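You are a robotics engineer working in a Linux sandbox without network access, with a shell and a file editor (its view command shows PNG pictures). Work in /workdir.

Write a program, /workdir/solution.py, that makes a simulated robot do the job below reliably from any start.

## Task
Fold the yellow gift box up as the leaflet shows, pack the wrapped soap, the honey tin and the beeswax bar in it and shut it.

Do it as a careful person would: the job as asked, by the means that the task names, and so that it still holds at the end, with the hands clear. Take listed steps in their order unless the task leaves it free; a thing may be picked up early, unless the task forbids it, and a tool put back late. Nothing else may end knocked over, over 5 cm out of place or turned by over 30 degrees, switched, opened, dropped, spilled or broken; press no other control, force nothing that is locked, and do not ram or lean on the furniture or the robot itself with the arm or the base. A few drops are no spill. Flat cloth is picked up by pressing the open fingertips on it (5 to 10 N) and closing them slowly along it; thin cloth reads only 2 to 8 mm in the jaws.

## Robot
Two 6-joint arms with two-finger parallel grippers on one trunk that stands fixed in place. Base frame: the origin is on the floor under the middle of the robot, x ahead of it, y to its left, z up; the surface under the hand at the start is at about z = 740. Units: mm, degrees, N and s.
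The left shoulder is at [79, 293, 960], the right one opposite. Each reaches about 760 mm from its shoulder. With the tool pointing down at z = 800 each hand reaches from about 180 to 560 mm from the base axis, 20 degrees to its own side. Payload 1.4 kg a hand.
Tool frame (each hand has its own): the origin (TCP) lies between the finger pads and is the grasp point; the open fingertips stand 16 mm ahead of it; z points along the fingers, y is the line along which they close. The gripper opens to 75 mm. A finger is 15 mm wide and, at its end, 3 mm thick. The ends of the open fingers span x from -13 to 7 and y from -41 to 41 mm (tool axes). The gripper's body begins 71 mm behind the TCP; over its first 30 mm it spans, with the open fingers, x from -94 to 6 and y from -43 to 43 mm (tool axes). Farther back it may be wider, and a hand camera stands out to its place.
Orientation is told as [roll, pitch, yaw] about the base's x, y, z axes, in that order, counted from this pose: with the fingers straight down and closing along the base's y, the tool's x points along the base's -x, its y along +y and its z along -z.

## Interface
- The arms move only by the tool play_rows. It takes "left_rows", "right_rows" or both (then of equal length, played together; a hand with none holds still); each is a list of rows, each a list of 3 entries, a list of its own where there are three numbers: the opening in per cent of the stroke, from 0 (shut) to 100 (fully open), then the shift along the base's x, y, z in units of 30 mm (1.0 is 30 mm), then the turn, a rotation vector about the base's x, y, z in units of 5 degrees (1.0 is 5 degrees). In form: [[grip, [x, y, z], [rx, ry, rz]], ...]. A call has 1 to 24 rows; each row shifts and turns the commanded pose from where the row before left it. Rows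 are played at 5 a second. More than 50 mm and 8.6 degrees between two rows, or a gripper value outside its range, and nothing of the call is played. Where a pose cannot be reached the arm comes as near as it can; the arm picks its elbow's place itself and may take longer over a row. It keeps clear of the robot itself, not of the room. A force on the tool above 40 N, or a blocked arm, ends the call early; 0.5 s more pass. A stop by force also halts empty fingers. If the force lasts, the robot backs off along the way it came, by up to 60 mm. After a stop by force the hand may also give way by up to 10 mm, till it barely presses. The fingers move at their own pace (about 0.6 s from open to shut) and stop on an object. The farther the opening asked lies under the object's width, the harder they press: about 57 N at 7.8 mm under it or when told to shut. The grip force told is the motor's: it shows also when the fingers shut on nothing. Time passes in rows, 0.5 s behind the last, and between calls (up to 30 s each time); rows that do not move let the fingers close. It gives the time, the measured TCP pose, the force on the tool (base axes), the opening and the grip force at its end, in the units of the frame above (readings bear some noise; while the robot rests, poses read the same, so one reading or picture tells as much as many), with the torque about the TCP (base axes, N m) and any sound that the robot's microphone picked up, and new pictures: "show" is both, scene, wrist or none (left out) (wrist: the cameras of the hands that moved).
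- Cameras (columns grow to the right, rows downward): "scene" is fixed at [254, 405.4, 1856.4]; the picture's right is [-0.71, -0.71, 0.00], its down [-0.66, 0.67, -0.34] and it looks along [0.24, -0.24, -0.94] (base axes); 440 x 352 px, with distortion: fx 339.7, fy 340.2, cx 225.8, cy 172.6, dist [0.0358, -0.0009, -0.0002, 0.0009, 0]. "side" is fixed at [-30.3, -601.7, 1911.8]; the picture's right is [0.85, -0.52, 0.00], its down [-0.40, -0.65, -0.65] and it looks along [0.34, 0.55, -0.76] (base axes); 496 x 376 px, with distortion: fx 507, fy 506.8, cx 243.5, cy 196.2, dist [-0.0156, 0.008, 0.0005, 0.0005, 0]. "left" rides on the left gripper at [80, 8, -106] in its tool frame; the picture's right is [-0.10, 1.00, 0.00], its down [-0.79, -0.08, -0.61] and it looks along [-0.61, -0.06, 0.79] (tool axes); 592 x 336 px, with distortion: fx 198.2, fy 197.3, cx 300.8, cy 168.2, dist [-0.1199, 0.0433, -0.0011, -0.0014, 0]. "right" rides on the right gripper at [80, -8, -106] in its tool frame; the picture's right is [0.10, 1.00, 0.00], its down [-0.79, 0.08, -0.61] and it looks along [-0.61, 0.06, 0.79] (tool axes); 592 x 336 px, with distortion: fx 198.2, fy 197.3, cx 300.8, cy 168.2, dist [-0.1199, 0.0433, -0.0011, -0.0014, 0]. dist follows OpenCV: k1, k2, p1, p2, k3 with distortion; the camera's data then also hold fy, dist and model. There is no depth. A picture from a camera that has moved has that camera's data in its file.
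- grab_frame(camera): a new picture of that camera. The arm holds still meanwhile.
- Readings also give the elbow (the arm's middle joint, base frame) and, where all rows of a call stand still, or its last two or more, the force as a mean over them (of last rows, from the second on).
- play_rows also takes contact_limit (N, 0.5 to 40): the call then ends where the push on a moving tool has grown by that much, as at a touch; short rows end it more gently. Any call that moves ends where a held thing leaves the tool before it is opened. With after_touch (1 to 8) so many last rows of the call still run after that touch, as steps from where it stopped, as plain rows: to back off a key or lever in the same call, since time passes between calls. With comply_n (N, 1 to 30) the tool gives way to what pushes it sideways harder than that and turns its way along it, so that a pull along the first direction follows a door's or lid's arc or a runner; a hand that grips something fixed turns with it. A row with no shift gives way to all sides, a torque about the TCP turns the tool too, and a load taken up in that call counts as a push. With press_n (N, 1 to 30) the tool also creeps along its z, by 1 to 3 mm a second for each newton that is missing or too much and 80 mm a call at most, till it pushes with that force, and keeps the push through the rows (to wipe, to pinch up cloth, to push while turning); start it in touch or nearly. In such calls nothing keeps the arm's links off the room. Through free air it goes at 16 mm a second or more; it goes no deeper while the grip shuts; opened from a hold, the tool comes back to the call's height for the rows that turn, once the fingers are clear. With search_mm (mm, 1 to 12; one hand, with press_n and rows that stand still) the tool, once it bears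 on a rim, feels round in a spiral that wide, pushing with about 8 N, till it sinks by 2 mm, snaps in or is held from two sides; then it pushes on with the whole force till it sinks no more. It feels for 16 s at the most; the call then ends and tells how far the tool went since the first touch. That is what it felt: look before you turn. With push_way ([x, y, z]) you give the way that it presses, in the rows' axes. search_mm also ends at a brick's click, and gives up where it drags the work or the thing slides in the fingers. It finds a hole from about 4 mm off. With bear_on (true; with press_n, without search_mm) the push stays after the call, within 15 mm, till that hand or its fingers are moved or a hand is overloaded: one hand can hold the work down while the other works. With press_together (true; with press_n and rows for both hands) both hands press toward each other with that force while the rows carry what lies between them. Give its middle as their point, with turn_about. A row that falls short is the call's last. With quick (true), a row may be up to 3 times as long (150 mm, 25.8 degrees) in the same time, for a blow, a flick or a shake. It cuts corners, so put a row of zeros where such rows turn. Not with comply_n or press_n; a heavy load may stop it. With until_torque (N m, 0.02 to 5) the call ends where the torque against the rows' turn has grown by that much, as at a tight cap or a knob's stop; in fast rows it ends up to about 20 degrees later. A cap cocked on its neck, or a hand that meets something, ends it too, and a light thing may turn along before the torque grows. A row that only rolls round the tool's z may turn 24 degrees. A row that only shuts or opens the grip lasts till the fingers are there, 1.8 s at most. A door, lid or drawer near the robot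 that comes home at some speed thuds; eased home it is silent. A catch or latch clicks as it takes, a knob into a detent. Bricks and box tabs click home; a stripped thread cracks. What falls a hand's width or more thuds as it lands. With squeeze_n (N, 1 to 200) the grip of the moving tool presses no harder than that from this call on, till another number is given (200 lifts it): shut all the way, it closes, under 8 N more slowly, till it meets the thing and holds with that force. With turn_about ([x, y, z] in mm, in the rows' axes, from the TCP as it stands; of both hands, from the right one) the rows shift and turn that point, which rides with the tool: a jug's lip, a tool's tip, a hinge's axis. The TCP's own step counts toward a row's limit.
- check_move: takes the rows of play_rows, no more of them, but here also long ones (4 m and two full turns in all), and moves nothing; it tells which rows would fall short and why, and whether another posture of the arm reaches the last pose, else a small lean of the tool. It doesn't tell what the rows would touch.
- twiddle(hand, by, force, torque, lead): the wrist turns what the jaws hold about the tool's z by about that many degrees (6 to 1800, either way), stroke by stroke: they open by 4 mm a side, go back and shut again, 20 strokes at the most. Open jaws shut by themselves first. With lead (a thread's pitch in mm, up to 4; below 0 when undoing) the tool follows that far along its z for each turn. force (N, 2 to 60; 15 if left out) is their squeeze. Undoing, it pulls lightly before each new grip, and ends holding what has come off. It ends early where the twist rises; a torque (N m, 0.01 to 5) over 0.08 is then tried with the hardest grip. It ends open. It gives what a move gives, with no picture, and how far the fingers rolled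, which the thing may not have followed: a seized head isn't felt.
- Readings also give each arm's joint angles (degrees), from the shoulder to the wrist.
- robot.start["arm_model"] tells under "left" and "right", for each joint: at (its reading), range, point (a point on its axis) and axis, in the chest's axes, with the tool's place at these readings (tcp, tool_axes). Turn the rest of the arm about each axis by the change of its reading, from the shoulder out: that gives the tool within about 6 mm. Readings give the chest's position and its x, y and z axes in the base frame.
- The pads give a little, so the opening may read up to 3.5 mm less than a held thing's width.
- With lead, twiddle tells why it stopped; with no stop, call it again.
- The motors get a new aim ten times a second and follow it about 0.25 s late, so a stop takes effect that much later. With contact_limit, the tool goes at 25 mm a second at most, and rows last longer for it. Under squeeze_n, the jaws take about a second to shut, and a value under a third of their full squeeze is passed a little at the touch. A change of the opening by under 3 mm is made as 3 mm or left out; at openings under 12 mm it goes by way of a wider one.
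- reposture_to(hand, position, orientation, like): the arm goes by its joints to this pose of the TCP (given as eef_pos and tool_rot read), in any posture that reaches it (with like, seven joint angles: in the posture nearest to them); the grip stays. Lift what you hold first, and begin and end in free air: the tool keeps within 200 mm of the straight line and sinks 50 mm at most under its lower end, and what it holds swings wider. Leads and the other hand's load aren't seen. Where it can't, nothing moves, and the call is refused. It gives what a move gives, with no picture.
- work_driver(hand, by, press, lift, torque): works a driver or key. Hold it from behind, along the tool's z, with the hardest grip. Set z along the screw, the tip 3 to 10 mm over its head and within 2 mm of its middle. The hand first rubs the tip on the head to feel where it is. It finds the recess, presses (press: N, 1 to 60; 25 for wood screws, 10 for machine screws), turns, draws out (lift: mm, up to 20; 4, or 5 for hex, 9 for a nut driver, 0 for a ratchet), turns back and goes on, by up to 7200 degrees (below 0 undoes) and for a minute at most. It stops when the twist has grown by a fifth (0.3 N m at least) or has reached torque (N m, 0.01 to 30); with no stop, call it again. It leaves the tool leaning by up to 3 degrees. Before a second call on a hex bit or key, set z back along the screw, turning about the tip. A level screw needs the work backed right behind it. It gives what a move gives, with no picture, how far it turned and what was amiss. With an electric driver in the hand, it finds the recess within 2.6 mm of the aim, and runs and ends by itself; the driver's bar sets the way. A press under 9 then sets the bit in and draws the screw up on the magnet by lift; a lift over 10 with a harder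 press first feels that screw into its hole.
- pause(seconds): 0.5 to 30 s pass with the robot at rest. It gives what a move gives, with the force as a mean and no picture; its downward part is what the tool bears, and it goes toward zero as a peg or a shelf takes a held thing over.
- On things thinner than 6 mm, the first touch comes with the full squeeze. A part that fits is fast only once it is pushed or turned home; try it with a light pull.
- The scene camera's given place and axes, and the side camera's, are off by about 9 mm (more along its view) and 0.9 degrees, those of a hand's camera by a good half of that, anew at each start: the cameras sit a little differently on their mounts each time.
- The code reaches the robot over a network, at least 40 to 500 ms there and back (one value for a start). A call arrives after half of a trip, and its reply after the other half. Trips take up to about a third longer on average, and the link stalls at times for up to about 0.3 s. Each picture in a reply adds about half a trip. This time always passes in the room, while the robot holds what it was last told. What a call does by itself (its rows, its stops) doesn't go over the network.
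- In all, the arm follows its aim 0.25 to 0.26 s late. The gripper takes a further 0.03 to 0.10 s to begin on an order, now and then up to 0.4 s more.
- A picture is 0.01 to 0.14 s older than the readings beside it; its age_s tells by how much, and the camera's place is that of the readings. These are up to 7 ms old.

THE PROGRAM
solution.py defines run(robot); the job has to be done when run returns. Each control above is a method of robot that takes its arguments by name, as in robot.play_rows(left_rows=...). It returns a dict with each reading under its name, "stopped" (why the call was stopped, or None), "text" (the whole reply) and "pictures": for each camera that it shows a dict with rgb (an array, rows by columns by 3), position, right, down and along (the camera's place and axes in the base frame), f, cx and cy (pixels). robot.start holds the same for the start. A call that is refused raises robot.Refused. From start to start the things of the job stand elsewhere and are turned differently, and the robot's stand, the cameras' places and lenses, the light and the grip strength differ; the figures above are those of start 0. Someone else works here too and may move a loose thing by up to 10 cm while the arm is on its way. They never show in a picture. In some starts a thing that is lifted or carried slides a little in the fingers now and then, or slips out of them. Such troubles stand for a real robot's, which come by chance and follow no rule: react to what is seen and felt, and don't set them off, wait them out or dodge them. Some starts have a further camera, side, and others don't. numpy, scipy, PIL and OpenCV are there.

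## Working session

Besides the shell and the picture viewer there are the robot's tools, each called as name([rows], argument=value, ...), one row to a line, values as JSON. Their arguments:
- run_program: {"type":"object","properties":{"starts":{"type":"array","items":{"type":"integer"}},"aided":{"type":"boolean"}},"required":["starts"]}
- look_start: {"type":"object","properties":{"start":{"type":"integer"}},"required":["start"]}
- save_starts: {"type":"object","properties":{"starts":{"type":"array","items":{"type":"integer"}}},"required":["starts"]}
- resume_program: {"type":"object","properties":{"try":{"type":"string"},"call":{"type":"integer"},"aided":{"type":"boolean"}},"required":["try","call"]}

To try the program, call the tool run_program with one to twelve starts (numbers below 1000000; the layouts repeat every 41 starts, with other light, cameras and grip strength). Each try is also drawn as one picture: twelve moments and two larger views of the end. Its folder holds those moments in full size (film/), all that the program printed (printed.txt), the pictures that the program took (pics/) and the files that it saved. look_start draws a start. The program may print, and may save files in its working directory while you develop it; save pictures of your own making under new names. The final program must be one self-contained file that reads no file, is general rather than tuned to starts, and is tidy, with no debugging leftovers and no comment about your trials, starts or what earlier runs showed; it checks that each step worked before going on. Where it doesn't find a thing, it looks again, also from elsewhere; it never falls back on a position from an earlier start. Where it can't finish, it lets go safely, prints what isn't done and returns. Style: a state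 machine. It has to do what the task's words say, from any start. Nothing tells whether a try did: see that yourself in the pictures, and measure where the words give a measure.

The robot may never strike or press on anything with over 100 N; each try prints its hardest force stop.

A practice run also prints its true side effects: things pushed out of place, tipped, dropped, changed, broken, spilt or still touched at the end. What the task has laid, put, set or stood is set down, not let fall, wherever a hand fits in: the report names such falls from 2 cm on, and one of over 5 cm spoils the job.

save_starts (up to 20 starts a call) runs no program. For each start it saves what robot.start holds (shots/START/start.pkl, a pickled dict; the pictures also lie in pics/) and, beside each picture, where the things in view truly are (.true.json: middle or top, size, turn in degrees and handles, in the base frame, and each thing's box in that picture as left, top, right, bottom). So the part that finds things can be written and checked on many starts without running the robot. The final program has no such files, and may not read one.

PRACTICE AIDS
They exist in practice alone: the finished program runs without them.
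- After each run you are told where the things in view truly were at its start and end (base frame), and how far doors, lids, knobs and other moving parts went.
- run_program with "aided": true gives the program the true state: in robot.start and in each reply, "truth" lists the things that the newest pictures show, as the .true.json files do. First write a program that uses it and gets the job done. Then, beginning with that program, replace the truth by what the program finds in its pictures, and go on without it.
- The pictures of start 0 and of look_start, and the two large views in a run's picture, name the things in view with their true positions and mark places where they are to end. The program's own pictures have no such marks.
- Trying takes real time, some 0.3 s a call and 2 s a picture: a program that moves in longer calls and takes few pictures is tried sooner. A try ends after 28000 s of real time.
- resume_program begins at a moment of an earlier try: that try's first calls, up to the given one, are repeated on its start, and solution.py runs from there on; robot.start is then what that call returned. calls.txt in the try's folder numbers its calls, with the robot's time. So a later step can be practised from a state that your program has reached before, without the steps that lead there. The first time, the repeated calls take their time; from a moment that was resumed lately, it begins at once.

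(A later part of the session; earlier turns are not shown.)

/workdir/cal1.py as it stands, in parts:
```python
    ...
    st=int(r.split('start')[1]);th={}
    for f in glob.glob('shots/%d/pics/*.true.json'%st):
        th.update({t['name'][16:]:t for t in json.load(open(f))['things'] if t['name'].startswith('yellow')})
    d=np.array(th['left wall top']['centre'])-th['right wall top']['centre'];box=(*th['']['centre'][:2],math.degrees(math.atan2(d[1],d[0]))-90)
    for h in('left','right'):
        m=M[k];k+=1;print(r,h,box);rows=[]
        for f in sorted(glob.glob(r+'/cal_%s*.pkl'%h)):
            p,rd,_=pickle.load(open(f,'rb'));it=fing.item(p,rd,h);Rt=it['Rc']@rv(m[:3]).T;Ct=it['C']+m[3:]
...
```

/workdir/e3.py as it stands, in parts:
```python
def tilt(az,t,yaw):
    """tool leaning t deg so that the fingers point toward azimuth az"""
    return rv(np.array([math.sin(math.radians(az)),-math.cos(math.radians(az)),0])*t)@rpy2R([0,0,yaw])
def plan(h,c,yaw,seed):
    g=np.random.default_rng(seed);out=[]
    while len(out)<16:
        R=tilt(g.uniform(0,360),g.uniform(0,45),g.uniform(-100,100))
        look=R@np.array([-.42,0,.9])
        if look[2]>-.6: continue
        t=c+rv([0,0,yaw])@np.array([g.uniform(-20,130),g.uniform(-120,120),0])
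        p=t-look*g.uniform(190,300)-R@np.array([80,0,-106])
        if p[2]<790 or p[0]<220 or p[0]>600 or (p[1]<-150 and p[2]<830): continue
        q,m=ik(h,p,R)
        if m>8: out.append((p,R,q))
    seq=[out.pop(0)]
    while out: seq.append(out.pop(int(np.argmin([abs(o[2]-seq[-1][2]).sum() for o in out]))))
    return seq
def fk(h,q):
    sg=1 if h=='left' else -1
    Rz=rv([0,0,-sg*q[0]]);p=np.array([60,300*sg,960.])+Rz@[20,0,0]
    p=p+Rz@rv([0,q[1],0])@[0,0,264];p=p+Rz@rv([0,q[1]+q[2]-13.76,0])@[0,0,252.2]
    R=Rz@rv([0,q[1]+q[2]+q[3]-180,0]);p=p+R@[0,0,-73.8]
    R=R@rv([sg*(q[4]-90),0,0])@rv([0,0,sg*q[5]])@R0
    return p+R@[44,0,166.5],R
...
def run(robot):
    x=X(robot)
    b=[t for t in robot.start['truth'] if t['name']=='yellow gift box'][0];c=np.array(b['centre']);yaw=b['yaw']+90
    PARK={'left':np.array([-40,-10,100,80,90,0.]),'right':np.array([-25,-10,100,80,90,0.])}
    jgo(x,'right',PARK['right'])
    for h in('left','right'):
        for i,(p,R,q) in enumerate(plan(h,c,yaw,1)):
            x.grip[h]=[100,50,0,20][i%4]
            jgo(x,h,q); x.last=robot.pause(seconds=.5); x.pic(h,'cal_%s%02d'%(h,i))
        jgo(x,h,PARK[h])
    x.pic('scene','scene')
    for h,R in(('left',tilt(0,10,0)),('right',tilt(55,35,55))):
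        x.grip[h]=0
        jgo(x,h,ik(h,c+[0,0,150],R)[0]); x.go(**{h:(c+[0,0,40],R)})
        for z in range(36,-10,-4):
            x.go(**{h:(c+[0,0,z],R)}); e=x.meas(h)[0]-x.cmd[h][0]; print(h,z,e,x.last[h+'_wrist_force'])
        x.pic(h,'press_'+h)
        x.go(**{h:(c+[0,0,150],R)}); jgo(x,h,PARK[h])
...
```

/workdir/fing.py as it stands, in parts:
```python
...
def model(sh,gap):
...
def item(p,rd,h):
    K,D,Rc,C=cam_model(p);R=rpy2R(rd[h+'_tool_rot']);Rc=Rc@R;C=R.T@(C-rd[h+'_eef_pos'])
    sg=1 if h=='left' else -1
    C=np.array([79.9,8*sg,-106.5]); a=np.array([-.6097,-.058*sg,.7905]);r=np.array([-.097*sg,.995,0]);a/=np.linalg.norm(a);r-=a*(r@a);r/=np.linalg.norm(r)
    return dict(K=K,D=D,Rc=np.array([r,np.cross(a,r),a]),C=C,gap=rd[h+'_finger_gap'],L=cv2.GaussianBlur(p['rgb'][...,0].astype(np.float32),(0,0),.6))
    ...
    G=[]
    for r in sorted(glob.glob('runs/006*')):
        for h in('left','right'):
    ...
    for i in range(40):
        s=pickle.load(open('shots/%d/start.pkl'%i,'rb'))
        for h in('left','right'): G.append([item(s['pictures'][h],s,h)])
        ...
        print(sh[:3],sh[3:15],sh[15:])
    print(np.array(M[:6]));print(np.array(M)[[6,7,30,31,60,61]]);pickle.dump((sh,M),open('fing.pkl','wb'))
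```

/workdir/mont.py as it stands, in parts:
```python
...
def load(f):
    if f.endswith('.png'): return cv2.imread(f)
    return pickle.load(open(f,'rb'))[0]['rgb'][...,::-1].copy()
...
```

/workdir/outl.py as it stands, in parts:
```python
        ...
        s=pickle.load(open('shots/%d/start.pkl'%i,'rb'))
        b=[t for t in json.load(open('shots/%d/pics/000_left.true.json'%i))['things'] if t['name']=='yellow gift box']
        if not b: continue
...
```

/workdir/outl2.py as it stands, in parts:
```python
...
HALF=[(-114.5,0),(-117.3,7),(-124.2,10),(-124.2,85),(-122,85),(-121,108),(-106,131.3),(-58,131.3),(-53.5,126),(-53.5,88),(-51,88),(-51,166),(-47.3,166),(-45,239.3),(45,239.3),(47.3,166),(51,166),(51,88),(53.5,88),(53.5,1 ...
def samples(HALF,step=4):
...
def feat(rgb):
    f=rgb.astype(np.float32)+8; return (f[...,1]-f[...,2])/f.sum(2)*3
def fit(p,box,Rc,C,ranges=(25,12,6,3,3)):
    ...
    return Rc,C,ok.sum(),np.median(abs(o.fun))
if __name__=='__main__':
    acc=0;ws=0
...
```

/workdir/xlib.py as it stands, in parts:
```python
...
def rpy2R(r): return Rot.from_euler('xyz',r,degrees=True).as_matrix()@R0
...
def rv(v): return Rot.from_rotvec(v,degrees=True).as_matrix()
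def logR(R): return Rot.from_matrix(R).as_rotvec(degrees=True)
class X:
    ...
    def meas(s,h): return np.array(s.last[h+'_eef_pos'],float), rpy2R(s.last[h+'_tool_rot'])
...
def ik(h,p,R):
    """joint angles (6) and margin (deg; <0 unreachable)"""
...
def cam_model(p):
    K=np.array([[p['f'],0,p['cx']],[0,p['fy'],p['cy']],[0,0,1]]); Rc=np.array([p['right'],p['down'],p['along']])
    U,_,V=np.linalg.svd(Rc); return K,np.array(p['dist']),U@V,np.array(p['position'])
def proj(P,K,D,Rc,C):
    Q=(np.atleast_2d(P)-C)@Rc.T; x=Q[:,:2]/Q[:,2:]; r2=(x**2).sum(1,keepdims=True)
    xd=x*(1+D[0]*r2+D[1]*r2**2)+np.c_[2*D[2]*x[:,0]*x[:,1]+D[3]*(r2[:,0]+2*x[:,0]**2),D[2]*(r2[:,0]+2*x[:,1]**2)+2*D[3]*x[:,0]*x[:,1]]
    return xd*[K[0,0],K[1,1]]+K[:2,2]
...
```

```bash
cd /workdir; cat > cal2.py <<'E'
from outl2 import *
import fing
exec(open('e3.py').read().split('def jgo')[0])
sh,M=pickle.load(open('fing.pkl','rb'))
def chain(h,q):
    sg=1 if h=='left' else -1
    Rz=rv([0,0,-sg*q[0]]);n=Rz[:,1];p0=np.array([60,300*sg,960.]);p1=p0+Rz@[20,0,0]
    p2=p1+Rz@rv([0,q[1],0])@[0,0,264];p3=p2+Rz@rv([0,q[1]+q[2]-13.76,0])@[0,0,252.2]
    R=Rz@rv([0,q[1]+q[2]+q[3]-180,0]);p4=p3+R@[0,0,-73.8];a5=R[:,0];R=R@rv([sg*(q[4]-90),0,0])
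    return np.array([p0,p1,p2,p3,p4,p4]),np.array([[0,0,1.],n,n,n,a5,R[:,2]]),R
def grav(h,q):
    P,A,R=chain(h,q)
    ms=[(1.47,(P[1]+P[2])/2,1),(.98,(P[2]+P[3])/2,2),(.47,P[3]*.4+P[4]*.6,3),(.4,P[4],4),(.7,P[4]-70*R[:,2],5)]
    return np.array([sum(np.cross(c-P[j],[0,0,-9.81e-3*m])@A[j] for m,c,k in ms if k>=j) for j in range(6)])
def edges(p,P,N,Rc,C,r):
    K,D,_,_=cam_model(p);F=p['F'];dark=p['dark']
    uv=proj(P,K,D,Rc,C);t=proj(P+np.cross([0,0,1],N),K,D,Rc,C)-uv;n=np.c_[t[:,1],-t[:,0]];n/=np.linalg.norm(n,axis=1,keepdims=True)
    n*=np.sign(((proj(P+N,K,D,Rc,C)-uv)*n).sum(1))[:,None];Q=(P-C)@Rc.T
    ok=(uv>5).all(1)&(uv<[586,330]).all(1)&(Q[:,2]>np.hypot(Q[:,0],Q[:,1])/2.2)
    s=np.arange(-r-2,r+2.01,.1);xy=uv[:,None]+s[None,:,None]*n[:,None]
    v=map_coordinates(F,[xy[...,1],xy[...,0]],order=1,mode='nearest');dk=map_coordinates(dark,[xy[...,1],xy[...,0]],order=0,mode='nearest')
    g=(v[:,:-30]-v[:,30:])*(1-dk.max(1,keepdims=True));k=g.argmax(1);ok&=(g.max(1)>.15)&(k>0)&(k<g.shape[1]-1)
    return ok,uv+s[15:-15][k][:,None]*n,n
if __name__=='__main__':
  k=0;DATA=[]
  for si,r in enumerate(sorted(glob.glob('runs/006*'))):
    st=int(r.split('start')[1]);th={}
    for f in glob.glob('shots/%d/pics/*.true.json'%st):
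        th.update({t['name'][16:]:t for t in json.load(open(f))['things'] if t['name'].startswith('yellow')})
    d=np.array(th['left wall top']['centre'])-th['right wall top']['centre'];box=(*th['']['centre'][:2],math.degrees(math.atan2(d[1],d[0]))-90)
    for h in('left','right'):
        m=M[k];k+=1
        for f in sorted(glob.glob(r+'/cal_%s*.pkl'%h)):
            p,rd,_=pickle.load(open(f,'rb'));it=fing.item(p,rd,h);Rt=it['Rc']@rv(m[:3]).T;Ct=it['C']+m[3:]
            R=rpy2R(rd[h+'_tool_rot']);P=np.array(rd[h+'_eef_pos'])
            Rc,C,n,e=fit(p,box,Rt@R.T,P+R@Ct,(40,25,12,6,3,3))
            if e>.6 or n<110: continue
            p['F']=cv2.GaussianBlur(feat(p['rgb']),(0,0),.7);p['dark']=cv2.dilate((p['rgb'].max(2)<75).astype(np.uint8),np.ones((5,5)))
            Pm,N=samples(HALF);Rb=rv([0,0,box[2]]);Pw=Pm@Rb.T+[box[0],box[1],742];Nw=N@Rb.T
            ok,tgt,n=edges(p,Pw,Nw,Rc,C,3)
            DATA.append(dict(g=k-1,s=si,h=h,box=box,q=ik(h,P,R)[0],P=P,R=R,Rt=Rt,Ct=Ct,Rc=Rc,C=C,ok=ok,tgt=tgt,n=n,K=it['K'],D=it['D'],f=f))
  pickle.dump(DATA,open('cal2.pkl','wb'))
E
python3 cal2.py; cat > cal3.py <<'E'
from cal2 import *
DATA=pickle.load(open('cal2.pkl','rb'));Pm,N=samples(HALF)
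# one normal offset pair per straight edge (mirror-shared)
poly=np.array(HALF,float);B=np.zeros((len(Pm),2*len(poly)))
for i,(p,n) in enumerate(zip(Pm,N)):
    q=np.array([p[0],abs(p[1])]);best=None
    for j in range(len(poly)-1):
        a,b=poly[j],poly[j+1];t=np.clip((q-a)@(b-a)/((b-a)@(b-a)),0,1);d=np.linalg.norm(a+t*(b-a)-q)
        if best is None or d<best[0]: best=(d,j,t)
    _,j,t=best;B[i,2*j]=1-t;B[i,2*j+1]=t
def run(opts,verbose=False):
    spec={'dq':(6,6,3),'base':(6,3,10 if 'base' in opts else 1e-3),'tilt':(6,2,1 if 'tilt' in opts else 1e-3),'sag':(6,6,1 if 'sag' in opts else 1e-4),'mr':(6,3,.3),'mt':(6,3,8 if 'mt' in opts else .7),'gt':(1,3,3),'box':(3,3,.4),'shape':(1,B.shape[1],1.5),'f':(6,3,3 if 'f' in opts else 1e-3),'gain':(6,6,.03 if 'gain' in opts else 1e-6)}
    off={};n=0;pr=[]
    for k,(a,b,s) in spec.items(): off[k]=n;n+=a*b;pr+=[s]*a*b
    pr=np.array(pr);x=np.zeros(n)
    def get(x,k,i): b=spec[k][1];return x[off[k]+i*b:off[k]+i*b+b]
    def idx(d): return np.concatenate([off[k]+spec[k][1]*{6:d['g'],3:d['s'],1:0}[spec[k][0]]+np.arange(spec[k][1]) for k in spec])
    def cam(d,x):
        g=d['g'];Pj,A,_=d.setdefault('ch',chain(d['h'],d['q']));tau=d.setdefault('tau',grav(d['h'],d['q']))
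        dq=get(x,'dq',g)+get(x,'sag',g)*tau+get(x,'gain',g)*(d['q']-[20,40,80,50,90,30]);R=d['R'];P=d['P']
        for j in range(5,-1,-1): r=rv(A[j]*dq[j]);R=r@R;P=Pj[j]+r@(P-Pj[j])
        r=rv([*get(x,'tilt',g),0]);R=r@R;P=Pj[0]+r@(P-Pj[0])+get(x,'base',g)
        return d['Rt']@rv(get(x,'mr',g)).T@R.T,P+R@(d['Ct']+get(x,'mt',g)+get(x,'gt',0))
    def res(d,x,c=None):
        Rc,C=c or cam(d,x);b=np.array(d['box'])+get(x,'box',d['s'])*[1,1,.5];Rb=rv([0,0,b[2]]);ok=d['ok']
        Pw=(Pm+N*(B@get(x,'shape',0))[:,None])[ok]@Rb.T+[b[0],b[1],742.9];Nw=N[ok]@Rb.T
        if 'sil' in opts: Pw[:,2]-=2.9*(((d['C']-Pw)*Nw).sum(1)>0)
        K=d['K'].copy();f=get(x,'f',d['g']);K[0,0]+=f[0];K[1,1]+=f[0];K[:2,2]+=f[1:]
        return ((proj(Pw,K,d['D'],Rc,C)-d['tgt'][ok])*d['n'][ok]).sum(1)
    for it in range(6):
        H=np.diag(1/pr**2);gr=x/pr**2;E=[]
        for d in DATA:
            c=cam(d,x);r=res(d,x,c);I=idx(d)
            if it in(0,2):
                J=[]
                for i in I:
                    y=x.copy();y[i]+=1e-3;J.append((res(d,y,c if off['box']<=i<off['gain'] else None)-r)/1e-3)
                d['J']=np.array(J).T
            J=d['J'];w=1/(1+(r/(3 if it<2 else .7))**2)/1.5**2
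            H[np.ix_(I,I)]+=J.T@(J*w[:,None]);gr[I]+=J.T@(w*r);E.append(r)
        x=x-np.linalg.solve(H,gr)
    dev=[];fr=[]
    for d in DATA:
        Rc,C=cam(d,x);o=least_squares(lambda v:res(d,x,(Rc@rv(v[:3]).T,C+v[3:])),np.zeros(6),loss='cauchy',f_scale=.7)
        tip=d['Rt'].T@Rc;t=Rc.T@d['Rt']@(np.array([0,0,16])-d['Ct']);dev.append(np.r_[o.x[3:]+rv(o.x[:3])@t-t,o.x[:3]]);fr.append(o.fun)
    print(opts,'med px',np.median(abs(np.concatenate(E))).round(3),'free',np.median(abs(np.concatenate(fr))).round(3),'tip dev',np.std(dev,0).round(2).tolist())
    if verbose:
        for k in spec:
            v=x[off[k]:off[k]+spec[k][0]*spec[k][1]].reshape(spec[k][0],-1)
            if abs(v).max()>1e-3: print(k,np.array2string(v,precision=3 if k=='gain' else 2))
    return x
if __name__=='__main__':
  for o in([],['sil'],['sil','sag'],['sil','sag','base'],['sil','sag','mt'],['sil','sag','f'],['sil','sag','tilt'],['sil','sag','gain']): run(o)
  run(['sil','sag','base','tilt'],True)
E
time python3 cal3.py
```

```text
[] med px 0.635 free 0.282 tip dev [1.15, 1.08, 0.94, 0.27, 0.37, 0.18]
['sil'] med px 0.616 free 0.252 tip dev [1.16, 0.96, 0.82, 0.28, 0.34, 0.17]
['sil', 'sag'] med px 0.541 free 0.25 tip dev [0.86, 1.0, 0.75, 0.26, 0.28, 0.18]
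['sil', 'sag', 'base'] med px 0.479 free 0.251 tip dev [0.67, 0.92, 0.63, 0.23, 0.23, 0.17]
['sil', 'sag', 'mt'] med px 0.537 free 0.25 tip dev [0.86, 1.02, 0.79, 0.26, 0.3, 0.18]
['sil', 'sag', 'f'] med px 0.525 free 0.256 tip dev [0.87, 0.96, 0.73, 0.23, 0.28, 0.16]
['sil', 'sag', 'tilt'] med px 0.449 free 0.244 tip dev [0.83, 0.96, 0.6, 0.22, 0.23, 0.18]
['sil', 'sag', 'gain'] med px 0.491 free 0.252 tip dev [0.77, 1.0, 0.67, 0.24, 0.25, 0.18]
['sil', 'sag', 'base', 'tilt'] med px 0.405 free 0.244 tip dev [0.67, 0.79, 0.47, 0.17, 0.2, 0.16]
dq [[-0.86 -0.76  0.91  1.7   1.95 -1.92]
 [-0.37 -0.58  0.82  1.9   0.89 -5.94]
 [ 0.15 -0.94  0.47  3.74 -1.39  3.83]
 [-1.06 -0.6   1.24  1.08  3.57 -1.01]
 [-0.6  -0.16  0.97  0.85  1.52  0.79]
 [-0.18 -0.24 -0.13  0.51  1.   -1.08]]
base [[  9.98  -1.79  -4.52]
 [  4.89  -0.19 -12.03]
 [ 14.74   5.74  -6.01]
 [  4.93  -2.21  -5.84]
 [  6.77  -0.61  -2.82]
 [  2.67  -0.43  -4.25]]
tilt [[-0.2  -1.37]
 [ 0.83 -2.35]
 [ 0.02 -0.62]
 [ 0.36 -1.55]
 [-0.06 -1.66]
 [ 0.39 -1.14]]
sag [[ 0.    0.09  0.04  1.02  1.91  0.  ]
 [ 0.    0.11  0.    0.33  2.07  0.  ]
 [ 0.    0.08 -0.04  0.9   0.73  0.  ]
 [ 0.    0.1  -0.01  0.2   1.15  0.  ]
 [ 0.    0.09  0.02  0.76  1.65  0.  ]
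 [ 0.    0.05  0.19  0.19  1.52  0.  ]]
mr [[ 0.14 -0.26 -0.02]
 [-0.08 -0.45  0.12]
 [ 0.02 -0.34  0.04]
 [-0.05 -0.41 -0.04]
 [ 0.01 -0.24  0.03]
 [ 0.12 -0.34 -0.04]]
mt [[ 0.06  0.11 -0.25]
 [-0.19 -0.17 -0.9 ]
 [ 0.77 -0.17  0.14]
 [-0.38  0.15  0.46]
 [ 0.03 -0.09  0.42]
 [-0.41  0.16  0.27]]
gt [[-2.1  -0.05  2.68]]
box [[-0.02  0.   -0.02]
 [-0.03 -0.01  0.01]
 [-0.02  0.   -0.01]]
shape [[ 0.17  0.44 -0.49 -0.78  1.39  1.39  0.    0.    1.73  1.13  0.82  1.72  0.96  1.25 -1.06 -0.01  0.    0.    0.    0.    4.45  2.86  0.    0.    2.81  2.19  0.26  0.41  0.13  0.97  0.    0.
   0.35  3.6   0.    0.    0.    0.    0.44 -0.09  1.31  1.35  0.6  -0.66 -0.81 -0.57  0.    0.    0.9  -0.49 -0.31 -1.13 -0.38  1.05  1.14  0.89  1.12  0.88  2.39  2.65  0.63 -0.33  0.    0.
   0.53  2.52  2.02  1.79  2.27  1.89  2.2   2.21  0.    0.  ]]
real	0m55.278s
user	1m43.859s
sys	0m0.044s
```

```bash
cd /workdir
cat > dump0.py <<'E'
from cal3 import *
x=run(['sil','sag','base','tilt'])
o=0;C={}
for k,a,b in(('dq',6,6),('base',6,3),('tilt',6,2),('sag',6,6)):
    C[k]=x[o:o+a*b].reshape(a,b).round(3).tolist();o+=a*b
s=open('cal2.py').read();s=s[s.index('def chain'):s.index('def edges')]
e=open('e3.py').read();e=e[:e.index('def plan')]+e[e.index('def fk'):e.index('def jgo')]
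open('xcal.py','w').write('CAL=%r\n'%C+s+e)
E
python3 dump0.py; cat > xlib2.py <<'E'
def true_of(h,P,R,st=0):
    g=2*st+(h=='right');q=ik(h,P,R)[0];Pj,A,_=chain(h,q);dq=np.array(CAL['dq'][g])+np.array(CAL['sag'][g])*grav(h,q)
    for j in range(5,-1,-1): r=rv(A[j]*dq[j]);R=r@R;P=Pj[j]+r@(P-Pj[j])
    r=rv([*CAL['tilt'][g],0]);return Pj[0]+r@(P-Pj[0])+CAL['base'][g],r@R
def read_of(h,P,R):
    p,r=P,R
    for i in range(4): a,b=true_of(h,p,r);p=p+P-a;r=R@b.T@r
    return p,r
SH={'front wall':'F','back wall':'B','right outer wall':'RO','left outer wall':'LO','right wall top':'RT','left wall top':'LT','right inner wall':'RI','left inner wall':'LI','right front ear':'RFe','left front ear':'LFe','right back ear':'RBe','left back ear':'LBe','lid':'Lid','tuck flap':'Tk','right lid wing':'RW','left lid wing':'LW'}
class Y(X):
    """works in the box frame with the fingertip as the point"""
    def __init__(s,robot,box=None):
        X.__init__(s,robot); s.tip={h:np.array([0,0,16.]) for h in s.cmd}; s.c=np.array([371,201,740.]);s.Rb=rv([0,0,-10]);s.k=0
        if box: s.c=np.array([box[0],box[1],740.]);s.Rb=rv([0,0,box[2]])
    def where(s,h,cmd=False):
        P,R=true_of(h,*(s.cmd[h] if cmd else s.meas(h)));return s.Rb.T@(P+R@s.tip[h]-s.c),s.Rb.T@R
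    def tgt(s,h,p,R):
        R=s.Rb@R;return read_of(h,s.c+s.Rb@np.array(p,float)-R@s.tip[h],R)
    def path(s,step=20,rstep=6,**W):
        """W[h]=list of (p,R[,grip]); same length for both hands"""
        kw={k:W.pop(k) for k in list(W) if k not in('left','right')}
        rows={h:[] for h in W};cur={h:s.where(h,True) for h in W}
        for i in range(len(next(iter(W.values())))):
            N=1;T={}
            for h in W:
                w=W[h][i];p=cur[h][0] if w[0] is None else np.array(w[0],float);R=cur[h][1] if w[1] is None else w[1];T[h]=(p,R)
                if len(w)>2: s.grip[h]=w[2]
                N=max(N,math.ceil(np.linalg.norm(p-cur[h][0])/step),math.ceil(np.linalg.norm(logR(R@cur[h][1].T))/rstep))
            for k in range(1,N+1):
                for h in W:
                    P,R=s.tgt(h,cur[h][0]+(T[h][0]-cur[h][0])*k/N,rv(logR(T[h][1]@cur[h][1].T)*k/N)@cur[h][1])
                    if ik(h,P,R)[1]<0: print('UNREACH',h,P,ik(h,P,R))
                    rows[h].append([float(s.grip[h]),((P-s.cmd[h][0])/30).tolist(),(logR(R@s.cmd[h][1].T)/5).tolist()]);s.cmd[h]=(P,R)
            cur=T
        for i in range(0,len(rows[h]),24):
            s.last=s.r.play_rows(**{h+'_rows':rows[h][i:i+24] for h in W},**kw)
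            t=[l for l in s.last['text'].split('\n') if not l.startswith(('t:','left_','right_','chest','left joints','right joints','truth'))]
            if t: print('TEXT',t)
    def to(s,h,p,R=None,grip=None,settle=0,**kw):
        s.path(**{h:[(p,R) if grip is None else (p,R,grip)]},**kw)
        for i in range(settle):
            e=np.array(p)-s.where(h)[0]
            if np.linalg.norm(e)<.8: break
            s.path(**{h:[(s.where(h,True)[0]+e*.8,None)]})
    def by(s,h,d,**kw): s.path(**{h:[(s.where(h,True)[0]+d,None)]},**kw)
    def jto(s,h,p,R):
        q1=ik(h,*s.tgt(h,p,R))[0] if R is not None else np.array(p,float)
        q0=ik(h,*s.cmd[h])[0];n=max(2,int(abs(q1-q0).max()/3.5)+1);rows=[];p,R=s.cmd[h]
        for i in range(1,n+1):
            p1,R1=fk(h,q0+(q1-q0)*i/n);rows.append([float(s.grip[h]),((p1-p)/30).tolist(),(logR(R1@R.T)/5).tolist()]);p,R=p1,R1
        s.cmd[h]=(p,R)
        for i in range(0,n,24): s.last=s.r.play_rows(**{h+'_rows':rows[i:i+24]})
    def st(s,tag,h='left',cams=()):
        tr=s.last.get('truth') or []
        for c in cams:
            r=s.r.grab_frame(camera=c);tr=list(tr)+r['truth'];pickle.dump((r['pictures'][c],{k:v for k,v in s.last.items() if k!='pictures'},r['truth']),open('p%02d_%s_%s.pkl'%(s.k,tag,c),'wb'))
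        s.k+=bool(cams)
        a={SH[t['name'][16:]]:round(t['now']) for t in tr if 'now' in t and t['name'][16:] in SH}
        b=[t for t in tr if t['name']=='yellow gift box']
        print(tag,h[0],s.where(h)[0],'cmd',s.where(h,True)[0],'F',np.round(s.last[h+'_wrist_force']),' '.join('%s=%d'%kv for kv in sorted(a.items()) if kv[1]), (b[-1]['centre'],b[-1]['yaw'],b[-1]['tilt']) if b else '')
E
cat > e4.py <<'E'
def run(robot):
    y=Y(robot)
    RH=tilt(75,40,65);y.grip['right']=0;y.grip['left']=0
    y.jto('left',[-135,50,120],tilt(-20,15,-90))
    y.jto('right',[25,-50,120],RH);y.to('right',[25,-50,12],settle=2);y.by('right',[0,0,-35]);y.st('hold','right')
    RL=tilt(-20,15,-90)
    y.to('left',[-137,50,10],RL,settle=2);y.st('above')
    y.by('left',[0,0,-13]);y.st('down',cams=['left'])
    for i in range(4): y.by('left',[4,0,0]);y.st('push')
    for a in range(6,61,6):
        r=71;t=math.radians(a);y.to('left',[-51.5-r*math.cos(t),50,r*math.sin(t)-2]);y.st('arc%d'%a,cams=['left'] if a in(12,36,60) else[])
    y.to('left',[-150,50,100]);y.st('off',cams=['left','side'])
E
cat > b.sh <<'E'
#!/bin/bash
cat xlib.py xcal.py xlib2.py $1 > solution.py
E
chmod +x b.sh; ./b.sh e4.py
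```

```text
['sil', 'sag', 'base', 'tilt'] med px 0.405 free 0.244 tip dev [0.67, 0.79, 0.47, 0.17, 0.2, 0.16]
```

run_program(starts=[0], aided=true)

```text
start 0: the program crashed; ended at 28 s after 21 calls; force stops 0; side effects: gift box is still touched; picture: runs/007_start0/film.png
truly, at the start (base frame, mm): yellow gift box middle [371.0, 201.0, 741.0], turned -100.0 degrees; wrapped soap middle [510.0, -228.0, 756.0], turned -108.0 degrees; yellow gift box inside top [375.0, 200.0, 743.0], turned -100.0 degrees; honey tin middle [338.0, -181.0, 757.0], turned -105.0 degrees; beeswax bar middle [425.0, -204.0, 756.0], turned -101.0 degrees; goods board middle [425.0, -204.0, 744.0], turned -105.0 degrees; yellow gift box front wall middle [284.0, 216.0, 741.0], turned to 0.0 degrees (shut 90.0, open 0.0); yellow gift box back wall middle [458.0, 186.0, 741.0], turned to -0.0 degrees (shut 90.0, open 0.0); yellow gift box right outer wall middle [349.0, 78.0, 741.0], turned to -0.0 degrees (shut 90.0, open 0.0); yellow gift box right front ear middle [267.0, 110.0, 741.0], turned to -0.0 degrees (shut 90.0, open 0.0); yellow gift box right back ear middle [437.0, 80.0, 741.0], turned to 0.0 degrees (shut 90.0, open 0.0); yellow gift box left front ear middle [304.0, 322.0, 741.0], turned to -0.0 degrees (shut 90.0, open 0.0); yellow gift box left outer wall middle [392.0, 324.0, 741.0], turned to -0.0 degrees (shut 90.0, open 0.0); yellow gift box right wall top middle [342.0, 39.0, 741.0], turned to 0.0 degrees (shut 90.0, open 0.0); yellow gift box left back ear middle [474.0, 292.0, 741.0], turned to 0.0 degrees (shut 90.0, open 0.0); yellow gift box left wall top middle [399.0, 363.0, 741.0], turned to 0.0 degrees (shut 90.0, open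 0.0)
truly, at the end (base frame, mm): yellow gift box middle [378.0, 213.0, 741.0], turned -100.0 degrees; wrapped soap middle [510.0, -228.0, 756.0], turned -108.0 degrees; yellow gift box inside top [382.0, 212.0, 743.0], turned -100.0 degrees; honey tin middle [338.0, -181.0, 757.0], turned -105.0 degrees; beeswax bar middle [425.0, -204.0, 756.0], turned -101.0 degrees; yellow gift box right outer wall middle [357.0, 89.0, 742.0], turned to 0.0 degrees (shut 90.0, open 0.0); yellow gift box front wall middle [292.0, 228.0, 742.0], turned to 0.0 degrees (shut 90.0, open 0.0); yellow gift box right back ear middle [445.0, 92.0, 742.0], turned to 0.0 degrees (shut 90.0, open 0.0); yellow gift box back wall middle [465.0, 198.0, 741.0], turned to 0.0 degrees (shut 90.0, open 0.0); yellow gift box left front ear middle [311.0, 334.0, 742.0], turned to 0.0 degrees (shut 90.0, open 0.0); yellow gift box right wall top middle [351.0, 50.0, 742.0], turned to -0.0 degrees (shut 90.0, open 0.0); yellow gift box right front ear middle [275.0, 121.0, 742.0], turned to 0.0 degrees (shut 90.0, open 0.0); yellow gift box right inner wall middle [344.0, 12.0, 742.0], turned to -0.0 degrees (shut 90.0, open 0.0); yellow gift box right lid wing middle [532.0, 81.0, 742.0], turned to 0.0 degrees (shut 90.0, open 0.0); yellow gift box left outer wall middle [400.0, 336.0, 742.0], turned to 0.0 degrees (shut 90.0, open 0.0); yellow gift box lid middle [550.0, 183.0, 741.0], turned to 0.0 degrees (shut 90.0, open 0.0)
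truly, parts that move: yellow gift box front wall turns from 90 (shut) to 0 (open) degrees: 0 at the start, 0 to 0 on the way, 0 at the end; yellow gift box back wall turns from 90 (shut) to 0 (open) degrees: -0 at the start, -0 to -0 on the way, 0 at the end; yellow gift box right outer wall turns from 90 (shut) to 0 (open) degrees: -0 at the start, -0 to -0 on the way, 0 at the end; yellow gift box right front ear turns from 90 (shut) to 0 (open) degrees: -0 at the start, -0 to -0 on the way, 0 at the end; yellow gift box right back ear turns from 90 (shut) to 0 (open) degrees: 0 at the start, 0 to 0 on the way, 0 at the end; yellow gift box left front ear turns from 90 (shut) to 0 (open) degrees: -0 at the start, -0 to -0 on the way, 0 at the end; yellow gift box left outer wall turns from 90 (shut) to 0 (open) degrees: -0 at the start, -0 to -0 on the way, 0 at the end; yellow gift box right wall top turns from 90 (shut) to 0 (open) degrees: 0 at the start, 0 to 0 on the way, -0 at the end
 213.0, 741.0], -100.0, 0)
TEXT ["left hand out of reach, approached as far as the arm can: row 1 (row 1: the arm would meet the robot's body; short by 12.0 mm and 0.0 degrees)"]
down l [-137.1   50.4    8.3] cmd [-139.1   49.8   -4.3] F [-2.  2.  3.]  ([378.0, 213.0, 741.0], -100.0, 0)
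push l [-135.7   51.     7.1] cmd [-135.1   49.8   -4.3] F [-2.  0.  2.]  ([378.0, 213.0, 741.0], -100.0, 0)
push l [-132.8   50.2    6.7] cmd [-131.1   49.8   -4.3] F [-1.  0.  1.]  ([378.0, 213.0, 741.0], -100.0, 0)
push l [-127.6   50.2    8.1] cmd [-127.1   49.8   -4.3] F [-1. -1.  1.]  ([378.0, 213.0, 741.0], -100.0, 0)
push l [-122.9   50.3    7.9] cmd [-123.1   49.8   -4.3] F [-1. -0. -0.]  ([378.0, 213.0, 741.0], -100.0, 0)
arc6 l [-124.6   50.8   15.9] cmd [-122.1   50.     5.4] F [ 1. -1. -2.]  ([378.0, 213.0, 741.0], -100.0, 0)
arc12 l [-121.9   50.5   23.7] cmd [-121.    50.    12.8] F [-1. -0. -2.]  ([378.0, 213.0, 741.0], -100.0, 0)
arc18 l [-119.5   50.8   31.3] cmd [-119.5   49.1   21.2] F [-0. -2. -2.]  ([378.0, 213.0, 741.0], -100.0, 0)
UNREACH left [257.1 275.5 780.6] (array([  -3.7,   50.6,  135.3,   28.9,   64.4, -135.4]), np.float64(-17.35395409594267))
arc24 l [-120.9   57.4   33.8] cmd [-120.7   43.2   36.6] F [ 1. -2. -4.]  ([378.0, 213.0, 741.0], -100.0, 0)
UNREACH left [275.5 275.2 785. ] (array([-62.6,  62.4,  13.8, 165.4,   0. , -93.6]), -11440.659395982919)
Traceback (most recent call last):
  File "solution.py", line 162, in run
    r=71;t=math.radians(a);y.to('left',[-51.5-r*math.cos(t),50,r*math.sin(t)-2]);y.st('arc%d'%a,cams=['left'] if a in(12,36,60) else[])
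                           ~~~~^^^^^^^^^^^^^^^^^^^^^^^^^^^^^^^^^^^^^^^^^^^^^^^^^
  File "solution.py", line 131, in to
    s.path(**{h:[(p,R) if grip is None else (p,R,grip)]},**kw)
    ~~~~~~^^^^^^^^^^^^^^^^^^^^^^^^^^^^^^^^^^^^^^^^^^^^^^^^^^^^
  File "solution.py", line 127, in path
    s.last=s.r.play_rows(**{h+'_rows':rows[h][i:i+24] for h in W},**kw)
           ~~~~~~~~~~~~~^^^^^^^^^^^^^^^^^^^^^^^^^^^^^^^^^^^^^^^^^^^^^^^
Refused: row 1 steps farther than a row can; nothing moved
```

```bash
cd /workdir; head -c 2500 runs/007*/printed.txt; cat runs/007*/calls.txt | head -8; python3 mont.py 'p0*' film/11*.png -c 3
```

```text
hold r [ 31.5 -35.3   3.8] cmd [ 23.  -50.9 -27.9] F [-4. -6.  8.]  ([378.0, 212.0, 741.0], -100.0, 0)
above l [-137.1   50.6    9.6] cmd [-139.1   49.8    8.7] F [-0.  0.  4.]  ([378.0, 213.0, 741.0], -100.0, 0)
TEXT ["left hand out of reach, approached as far as the arm can: row 1 (row 1: the arm would meet the robot's body; short by 12.0 mm and 0.0 degrees)"]
down l [-137.1   50.4    8.3] cmd [-139.1   49.8   -4.3] F [-2.  2.  3.]  ([378.0, 213.0, 741.0], -100.0, 0)
push l [-135.7   51.     7.1] cmd [-135.1   49.8   -4.3] F [-2.  0.  2.]  ([378.0, 213.0, 741.0], -100.0, 0)
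push l [-132.8   50.2    6.7] cmd [-131.1   49.8   -4.3] F [-1.  0.  1.]  ([378.0, 213.0, 741.0], -100.0, 0)
push l [-127.6   50.2    8.1] cmd [-127.1   49.8   -4.3] F [-1. -1.  1.]  ([378.0, 213.0, 741.0], -100.0, 0)
push l [-122.9   50.3    7.9] cmd [-123.1   49.8   -4.3] F [-1. -0. -0.]  ([378.0, 213.0, 741.0], -100.0, 0)
arc6 l [-124.6   50.8   15.9] cmd [-122.1   50.     5.4] F [ 1. -1. -2.]  ([378.0, 213.0, 741.0], -100.0, 0)
arc12 l [-121.9   50.5   23.7] cmd [-121.    50.    12.8] F [-1. -0. -2.]  ([378.0, 213.0, 741.0], -100.0, 0)
arc18 l [-119.5   50.8   31.3] cmd [-119.5   49.1   21.2] F [-0. -2. -2.]  ([378.0, 213.0, 741.0], -100.0, 0)
UNREACH left [257.1 275.5 780.6] (array([  -3.7,   50.6,  135.3,   28.9,   64.4, -135.4]), np.float64(-17.35395409594267))
arc24 l [-120.9   57.4   33.8] cmd [-120.7   43.2   36.6] F [ 1. -2. -4.]  ([378.0, 213.0, 741.0], -100.0, 0)
UNREACH left [275.5 275.2 785. ] (array([-62.6,  62.4,  13.8, 165.4,   0. , -93.6]), -11440.659395982919)
Traceback (most recent call last):
  File "solution.py", line 162, in run
    r=71;t=math.radians(a);y.to('left',[-51.5-r*math.cos(t),50,r*math.sin(t)-2]);y.st('arc%d'%a,cams=['left'] if a in(12,36,60) else[])
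                           ~~~~^^^^^^^^^^^^^^^^^^^^^^^^^^^^^^^^^^^^^^^^^^^^^^^^^
  File "solution.py", line 131, in to
    s.path(**{h:[(p,R) if grip is None else (p,R,grip)]},**kw)
    ~~~~~~^^^^^^^^^^^^^^^^^^^^^^^^^^^^^^^^^^^^^^^^^^^^^^^^^^^^
  File "solution.py", line 127, in path
    s.last=s.r.play_rows(**{h+'_rows':rows[h][i:i+24] for h in W},**kw)
           ~~~~~~~~~~~~~^^^^^^^^^^^^^^^^^^^^^^^^^^^^^^^^^^^^^^^^^^^^^^^
2 6.9 s play_rows
3 10.8 s play_rows
4 12.7 s play_rows
5 13.6 s play_rows
6 14.5 s play_rows
7 15.6 s play_rows
8 17.6 s play_rows
```

View /workdir/v/m.png

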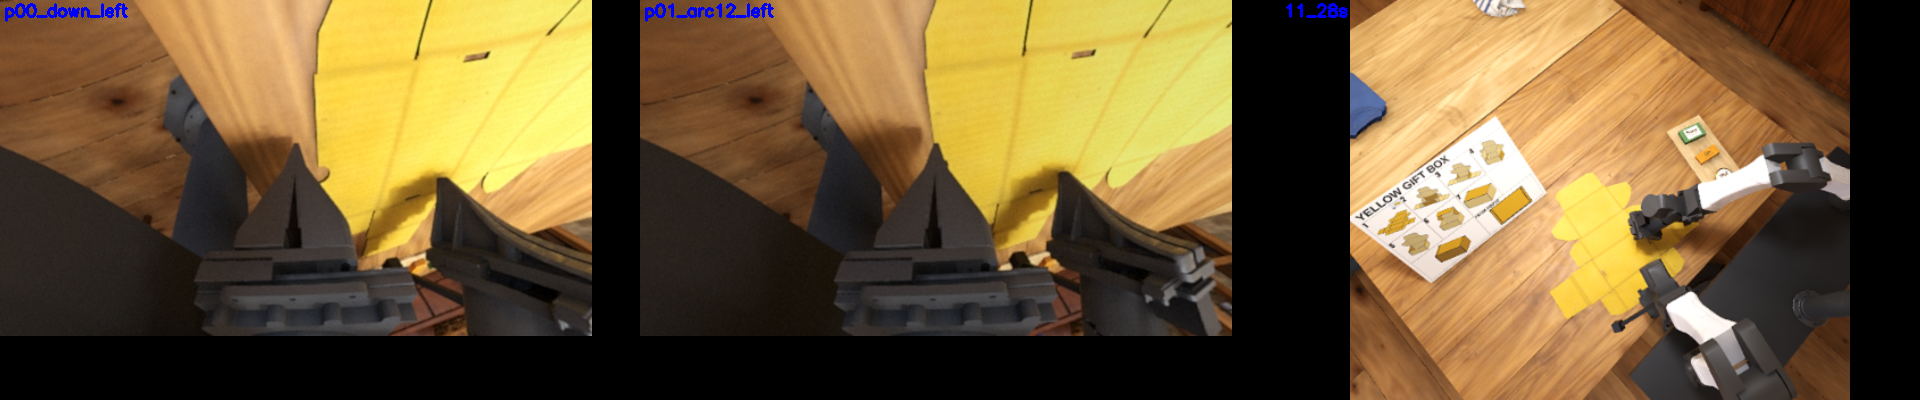

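```bash
cd /workdir; cat > lay.py <<'E'
from xlib import *
import json,glob
ims=[]
for i in range(40):
    s=pickle.load(open('shots/%d/start.pkl'%i,'rb'));p=s['pictures']['scene'];K,D,Rc,C=cam_model(p)
    X_,Y_=np.meshgrid(np.arange(1000,50,-5.),np.arange(750,-600,-5.),indexing='ij')
    uv=proj(np.c_[X_.ravel(),Y_.ravel(),np.full(X_.size,742)],K,D,Rc,C).astype(np.float32)
    im=cv2.remap(p['rgb'][...,::-1],uv[:,0].reshape(X_.shape),uv[:,1].reshape(X_.shape),cv2.INTER_LINEAR)
    f=lambda x,y:(int((750-y)/5),int((1000-x)/5))
    cv2.line(im,f(1000,0),f(50,0),(255,255,255),1);cv2.line(im,f(400,750),f(400,-600),(255,255,255),1)
    for y in(300,-300): cv2.circle(im,f(60,y),106,(255,128,0),1)
    cv2.putText(im,str(i),(3,14),0,.5,(255,0,0),2);ims.append(im)
    th={}
    for g in glob.glob('shots/%d/pics/*.true.json'%i):
        for t in json.load(open(g))['things']: th[t['name']]=t
ims+=[ims[0]*0]*2
cv2.imwrite('v/a.png',np.vstack([np.hstack(ims[j*7:j*7+7]) for j in range(6)]))
E
python3 lay.py
```

```text
(no output)
```

View /workdir/v/a.png

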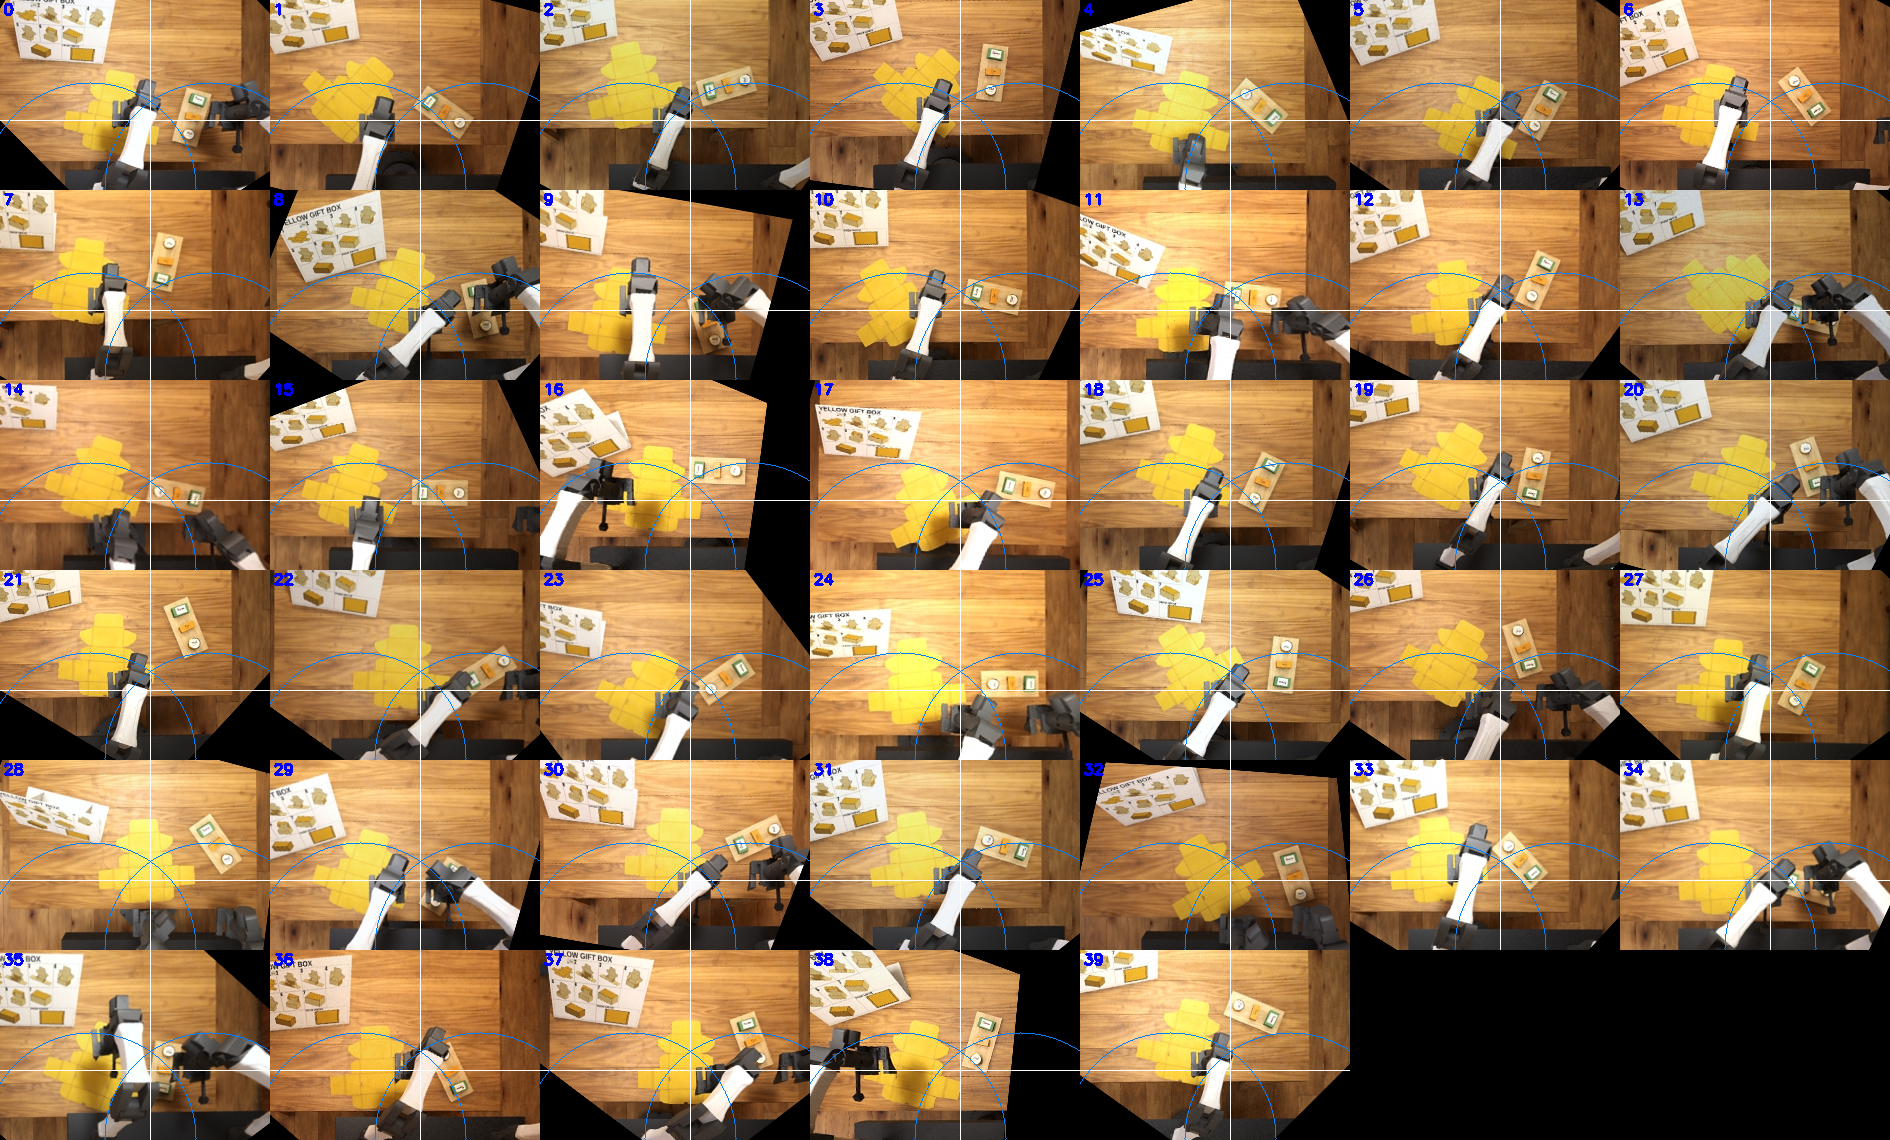

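```bash
cd /workdir
cat > stiff.py <<'E'
from xlib import *
exec(open('xcal.py').read())
s=open('e3.py').read();exec(s[s.index('def plan'):s.index('def fk')])
import glob,json
for h in('left','right'):
  E=[];T=[];Dq=[]
  for r in sorted(glob.glob('runs/006*')):
    st=int(r.split('start')[1]);b=[t for t in json.load(open('shots/%d/pics/000_left.true.json'%st))['things'] if t['name']=='yellow gift box'][0];c=np.array(b['centre'])
    L=[(p,R,q,'cal_%s%02d'%(h,i)) for i,(p,R,q) in enumerate(plan(h,c,b['yaw']+90,1))];R=tilt(0,10,0) if h=='left' else tilt(55,35,55)
    L.append((c+[0,0,-8],R,ik(h,c+[0,0,-8],R)[0],'press_'+h));q0=None
    for p,R,q,n in L:
        rd=pickle.load(open(r+'/'+n+'.pkl','rb'))[1];qr=np.array(rd[h+'_joint angles'])[[0,1,3,4,5,6]];sg=1 if h=='left' else -1
        P,A,_=chain(h,qr);tcp=np.array(rd[h+'_eef_pos']);sn=np.array([-sg,1,1,1,sg,sg])
        tau=-sn*np.array([A[j]@(np.cross((tcp-P[j])/1000,rd[h+'_wrist_force'])+rd[h+'_moment']) for j in range(6)])
        if 'press' in n: print(h,'press e',np.round(q-qr,2).tolist(),'tau',np.round(tau,2).tolist(),'k',tau/np.radians(q-qr))
        elif q0 is not None and abs(q-qr).max()<3: E.append(q-qr);T.append(tau);Dq.append(q-q0)
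        q0=q
  E=np.array(E);T=np.array(T);Dq=np.array(Dq)
  for j in range(6):
    u=abs(Dq[:,j])>3;c=np.linalg.lstsq(np.c_[np.sign(Dq[u,j]),np.ones(u.sum())],E[u,j],rcond=None)[0]
    print(h,j,'k',round((T[:,j]@T[:,j])/(np.radians(E[:,j])@T[:,j]),1),'corr',round(np.corrcoef(E[:,j],T[:,j])[0,1],2),'lag,bias',np.round(c,2).tolist(),'res',np.round(np.std(E[u,j]-c[0]*np.sign(Dq[u,j])),2))
E
python3 stiff.py
```

```text
left press e [0.02, 3.99, 1.14, -5.2, -0.0, -0.02] tau [0.07, 4.93, 1.11, -1.38, -0.04, 0.08] k [ 203.7   70.8   55.7   15.2  686.6 -222.4]
left press e [0.08, 4.44, 0.92, -5.28, 0.17, -0.07] tau [-0.34, 5.14, 1.55, -1.2, 0.31, -0.02] k [-234.9   66.3   96.3   13.   103.3   14.6]
left press e [0.04, 4.21, 1.0, -5.12, 0.23, -0.06] tau [0.18, 5.16, 1.2, -1.44, -0.06, 0.05] k [241.   70.2  68.9  16.2 -14.7 -43.3]
left 0 k 388.5 corr 0.21 lag,bias [0.19, 0.03] res 0.1
left 1 k -72.5 corr -0.4 lag,bias [0.46, 0.0] res 0.18
left 2 k 136.6 corr 0.66 lag,bias [0.27, -0.07] res 0.31
left 3 k -157.3 corr -0.52 lag,bias [0.23, -0.02] res 0.25
left 4 k 183.0 corr 0.12 lag,bias [0.27, 0.04] res 0.17
left 5 k 56.9 corr 0.24 lag,bias [0.2, 0.04] res 0.15
right press e [-0.18, 2.86, 0.85, -0.56, -0.18, -0.21] tau [0.3, 2.92, 0.61, -0.48, -0.1, 0.03] k [-98.6  58.5  41.3  49.4  33.5  -8.4]
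right press e [0.01, 2.77, 1.45, -0.26, 0.12, -0.06] tau [0.29, 2.82, 0.38, -0.62, -0.14, 0.05] k [2827.3   58.4   15.2  133.5  -64.2  -47.1]
right press e [0.04, 2.66, 0.66, 0.14, 0.12, -0.09] tau [-0.43, 2.64, 1.73, 0.63, 0.1, -0.05] k [-568.    56.8  151.   252.1   49.5   34.1]
right 0 k 301.1 corr 0.44 lag,bias [0.14, 0.01] res 0.14
right 1 k -262.3 corr -0.14 lag,bias [0.41, 0.05] res 0.29
right 2 k 189.9 corr 0.3 lag,bias [0.22, -0.32] res 0.51
right 3 k -1483.5 corr 0.05 lag,bias [0.16, 0.15] res 0.34
right 4 k -894.9 corr -0.02 lag,bias [0.3, 0.0] res 0.15
right 5 k 66.1 corr 0.3 lag,bias [0.25, -0.01] res 0.17
```

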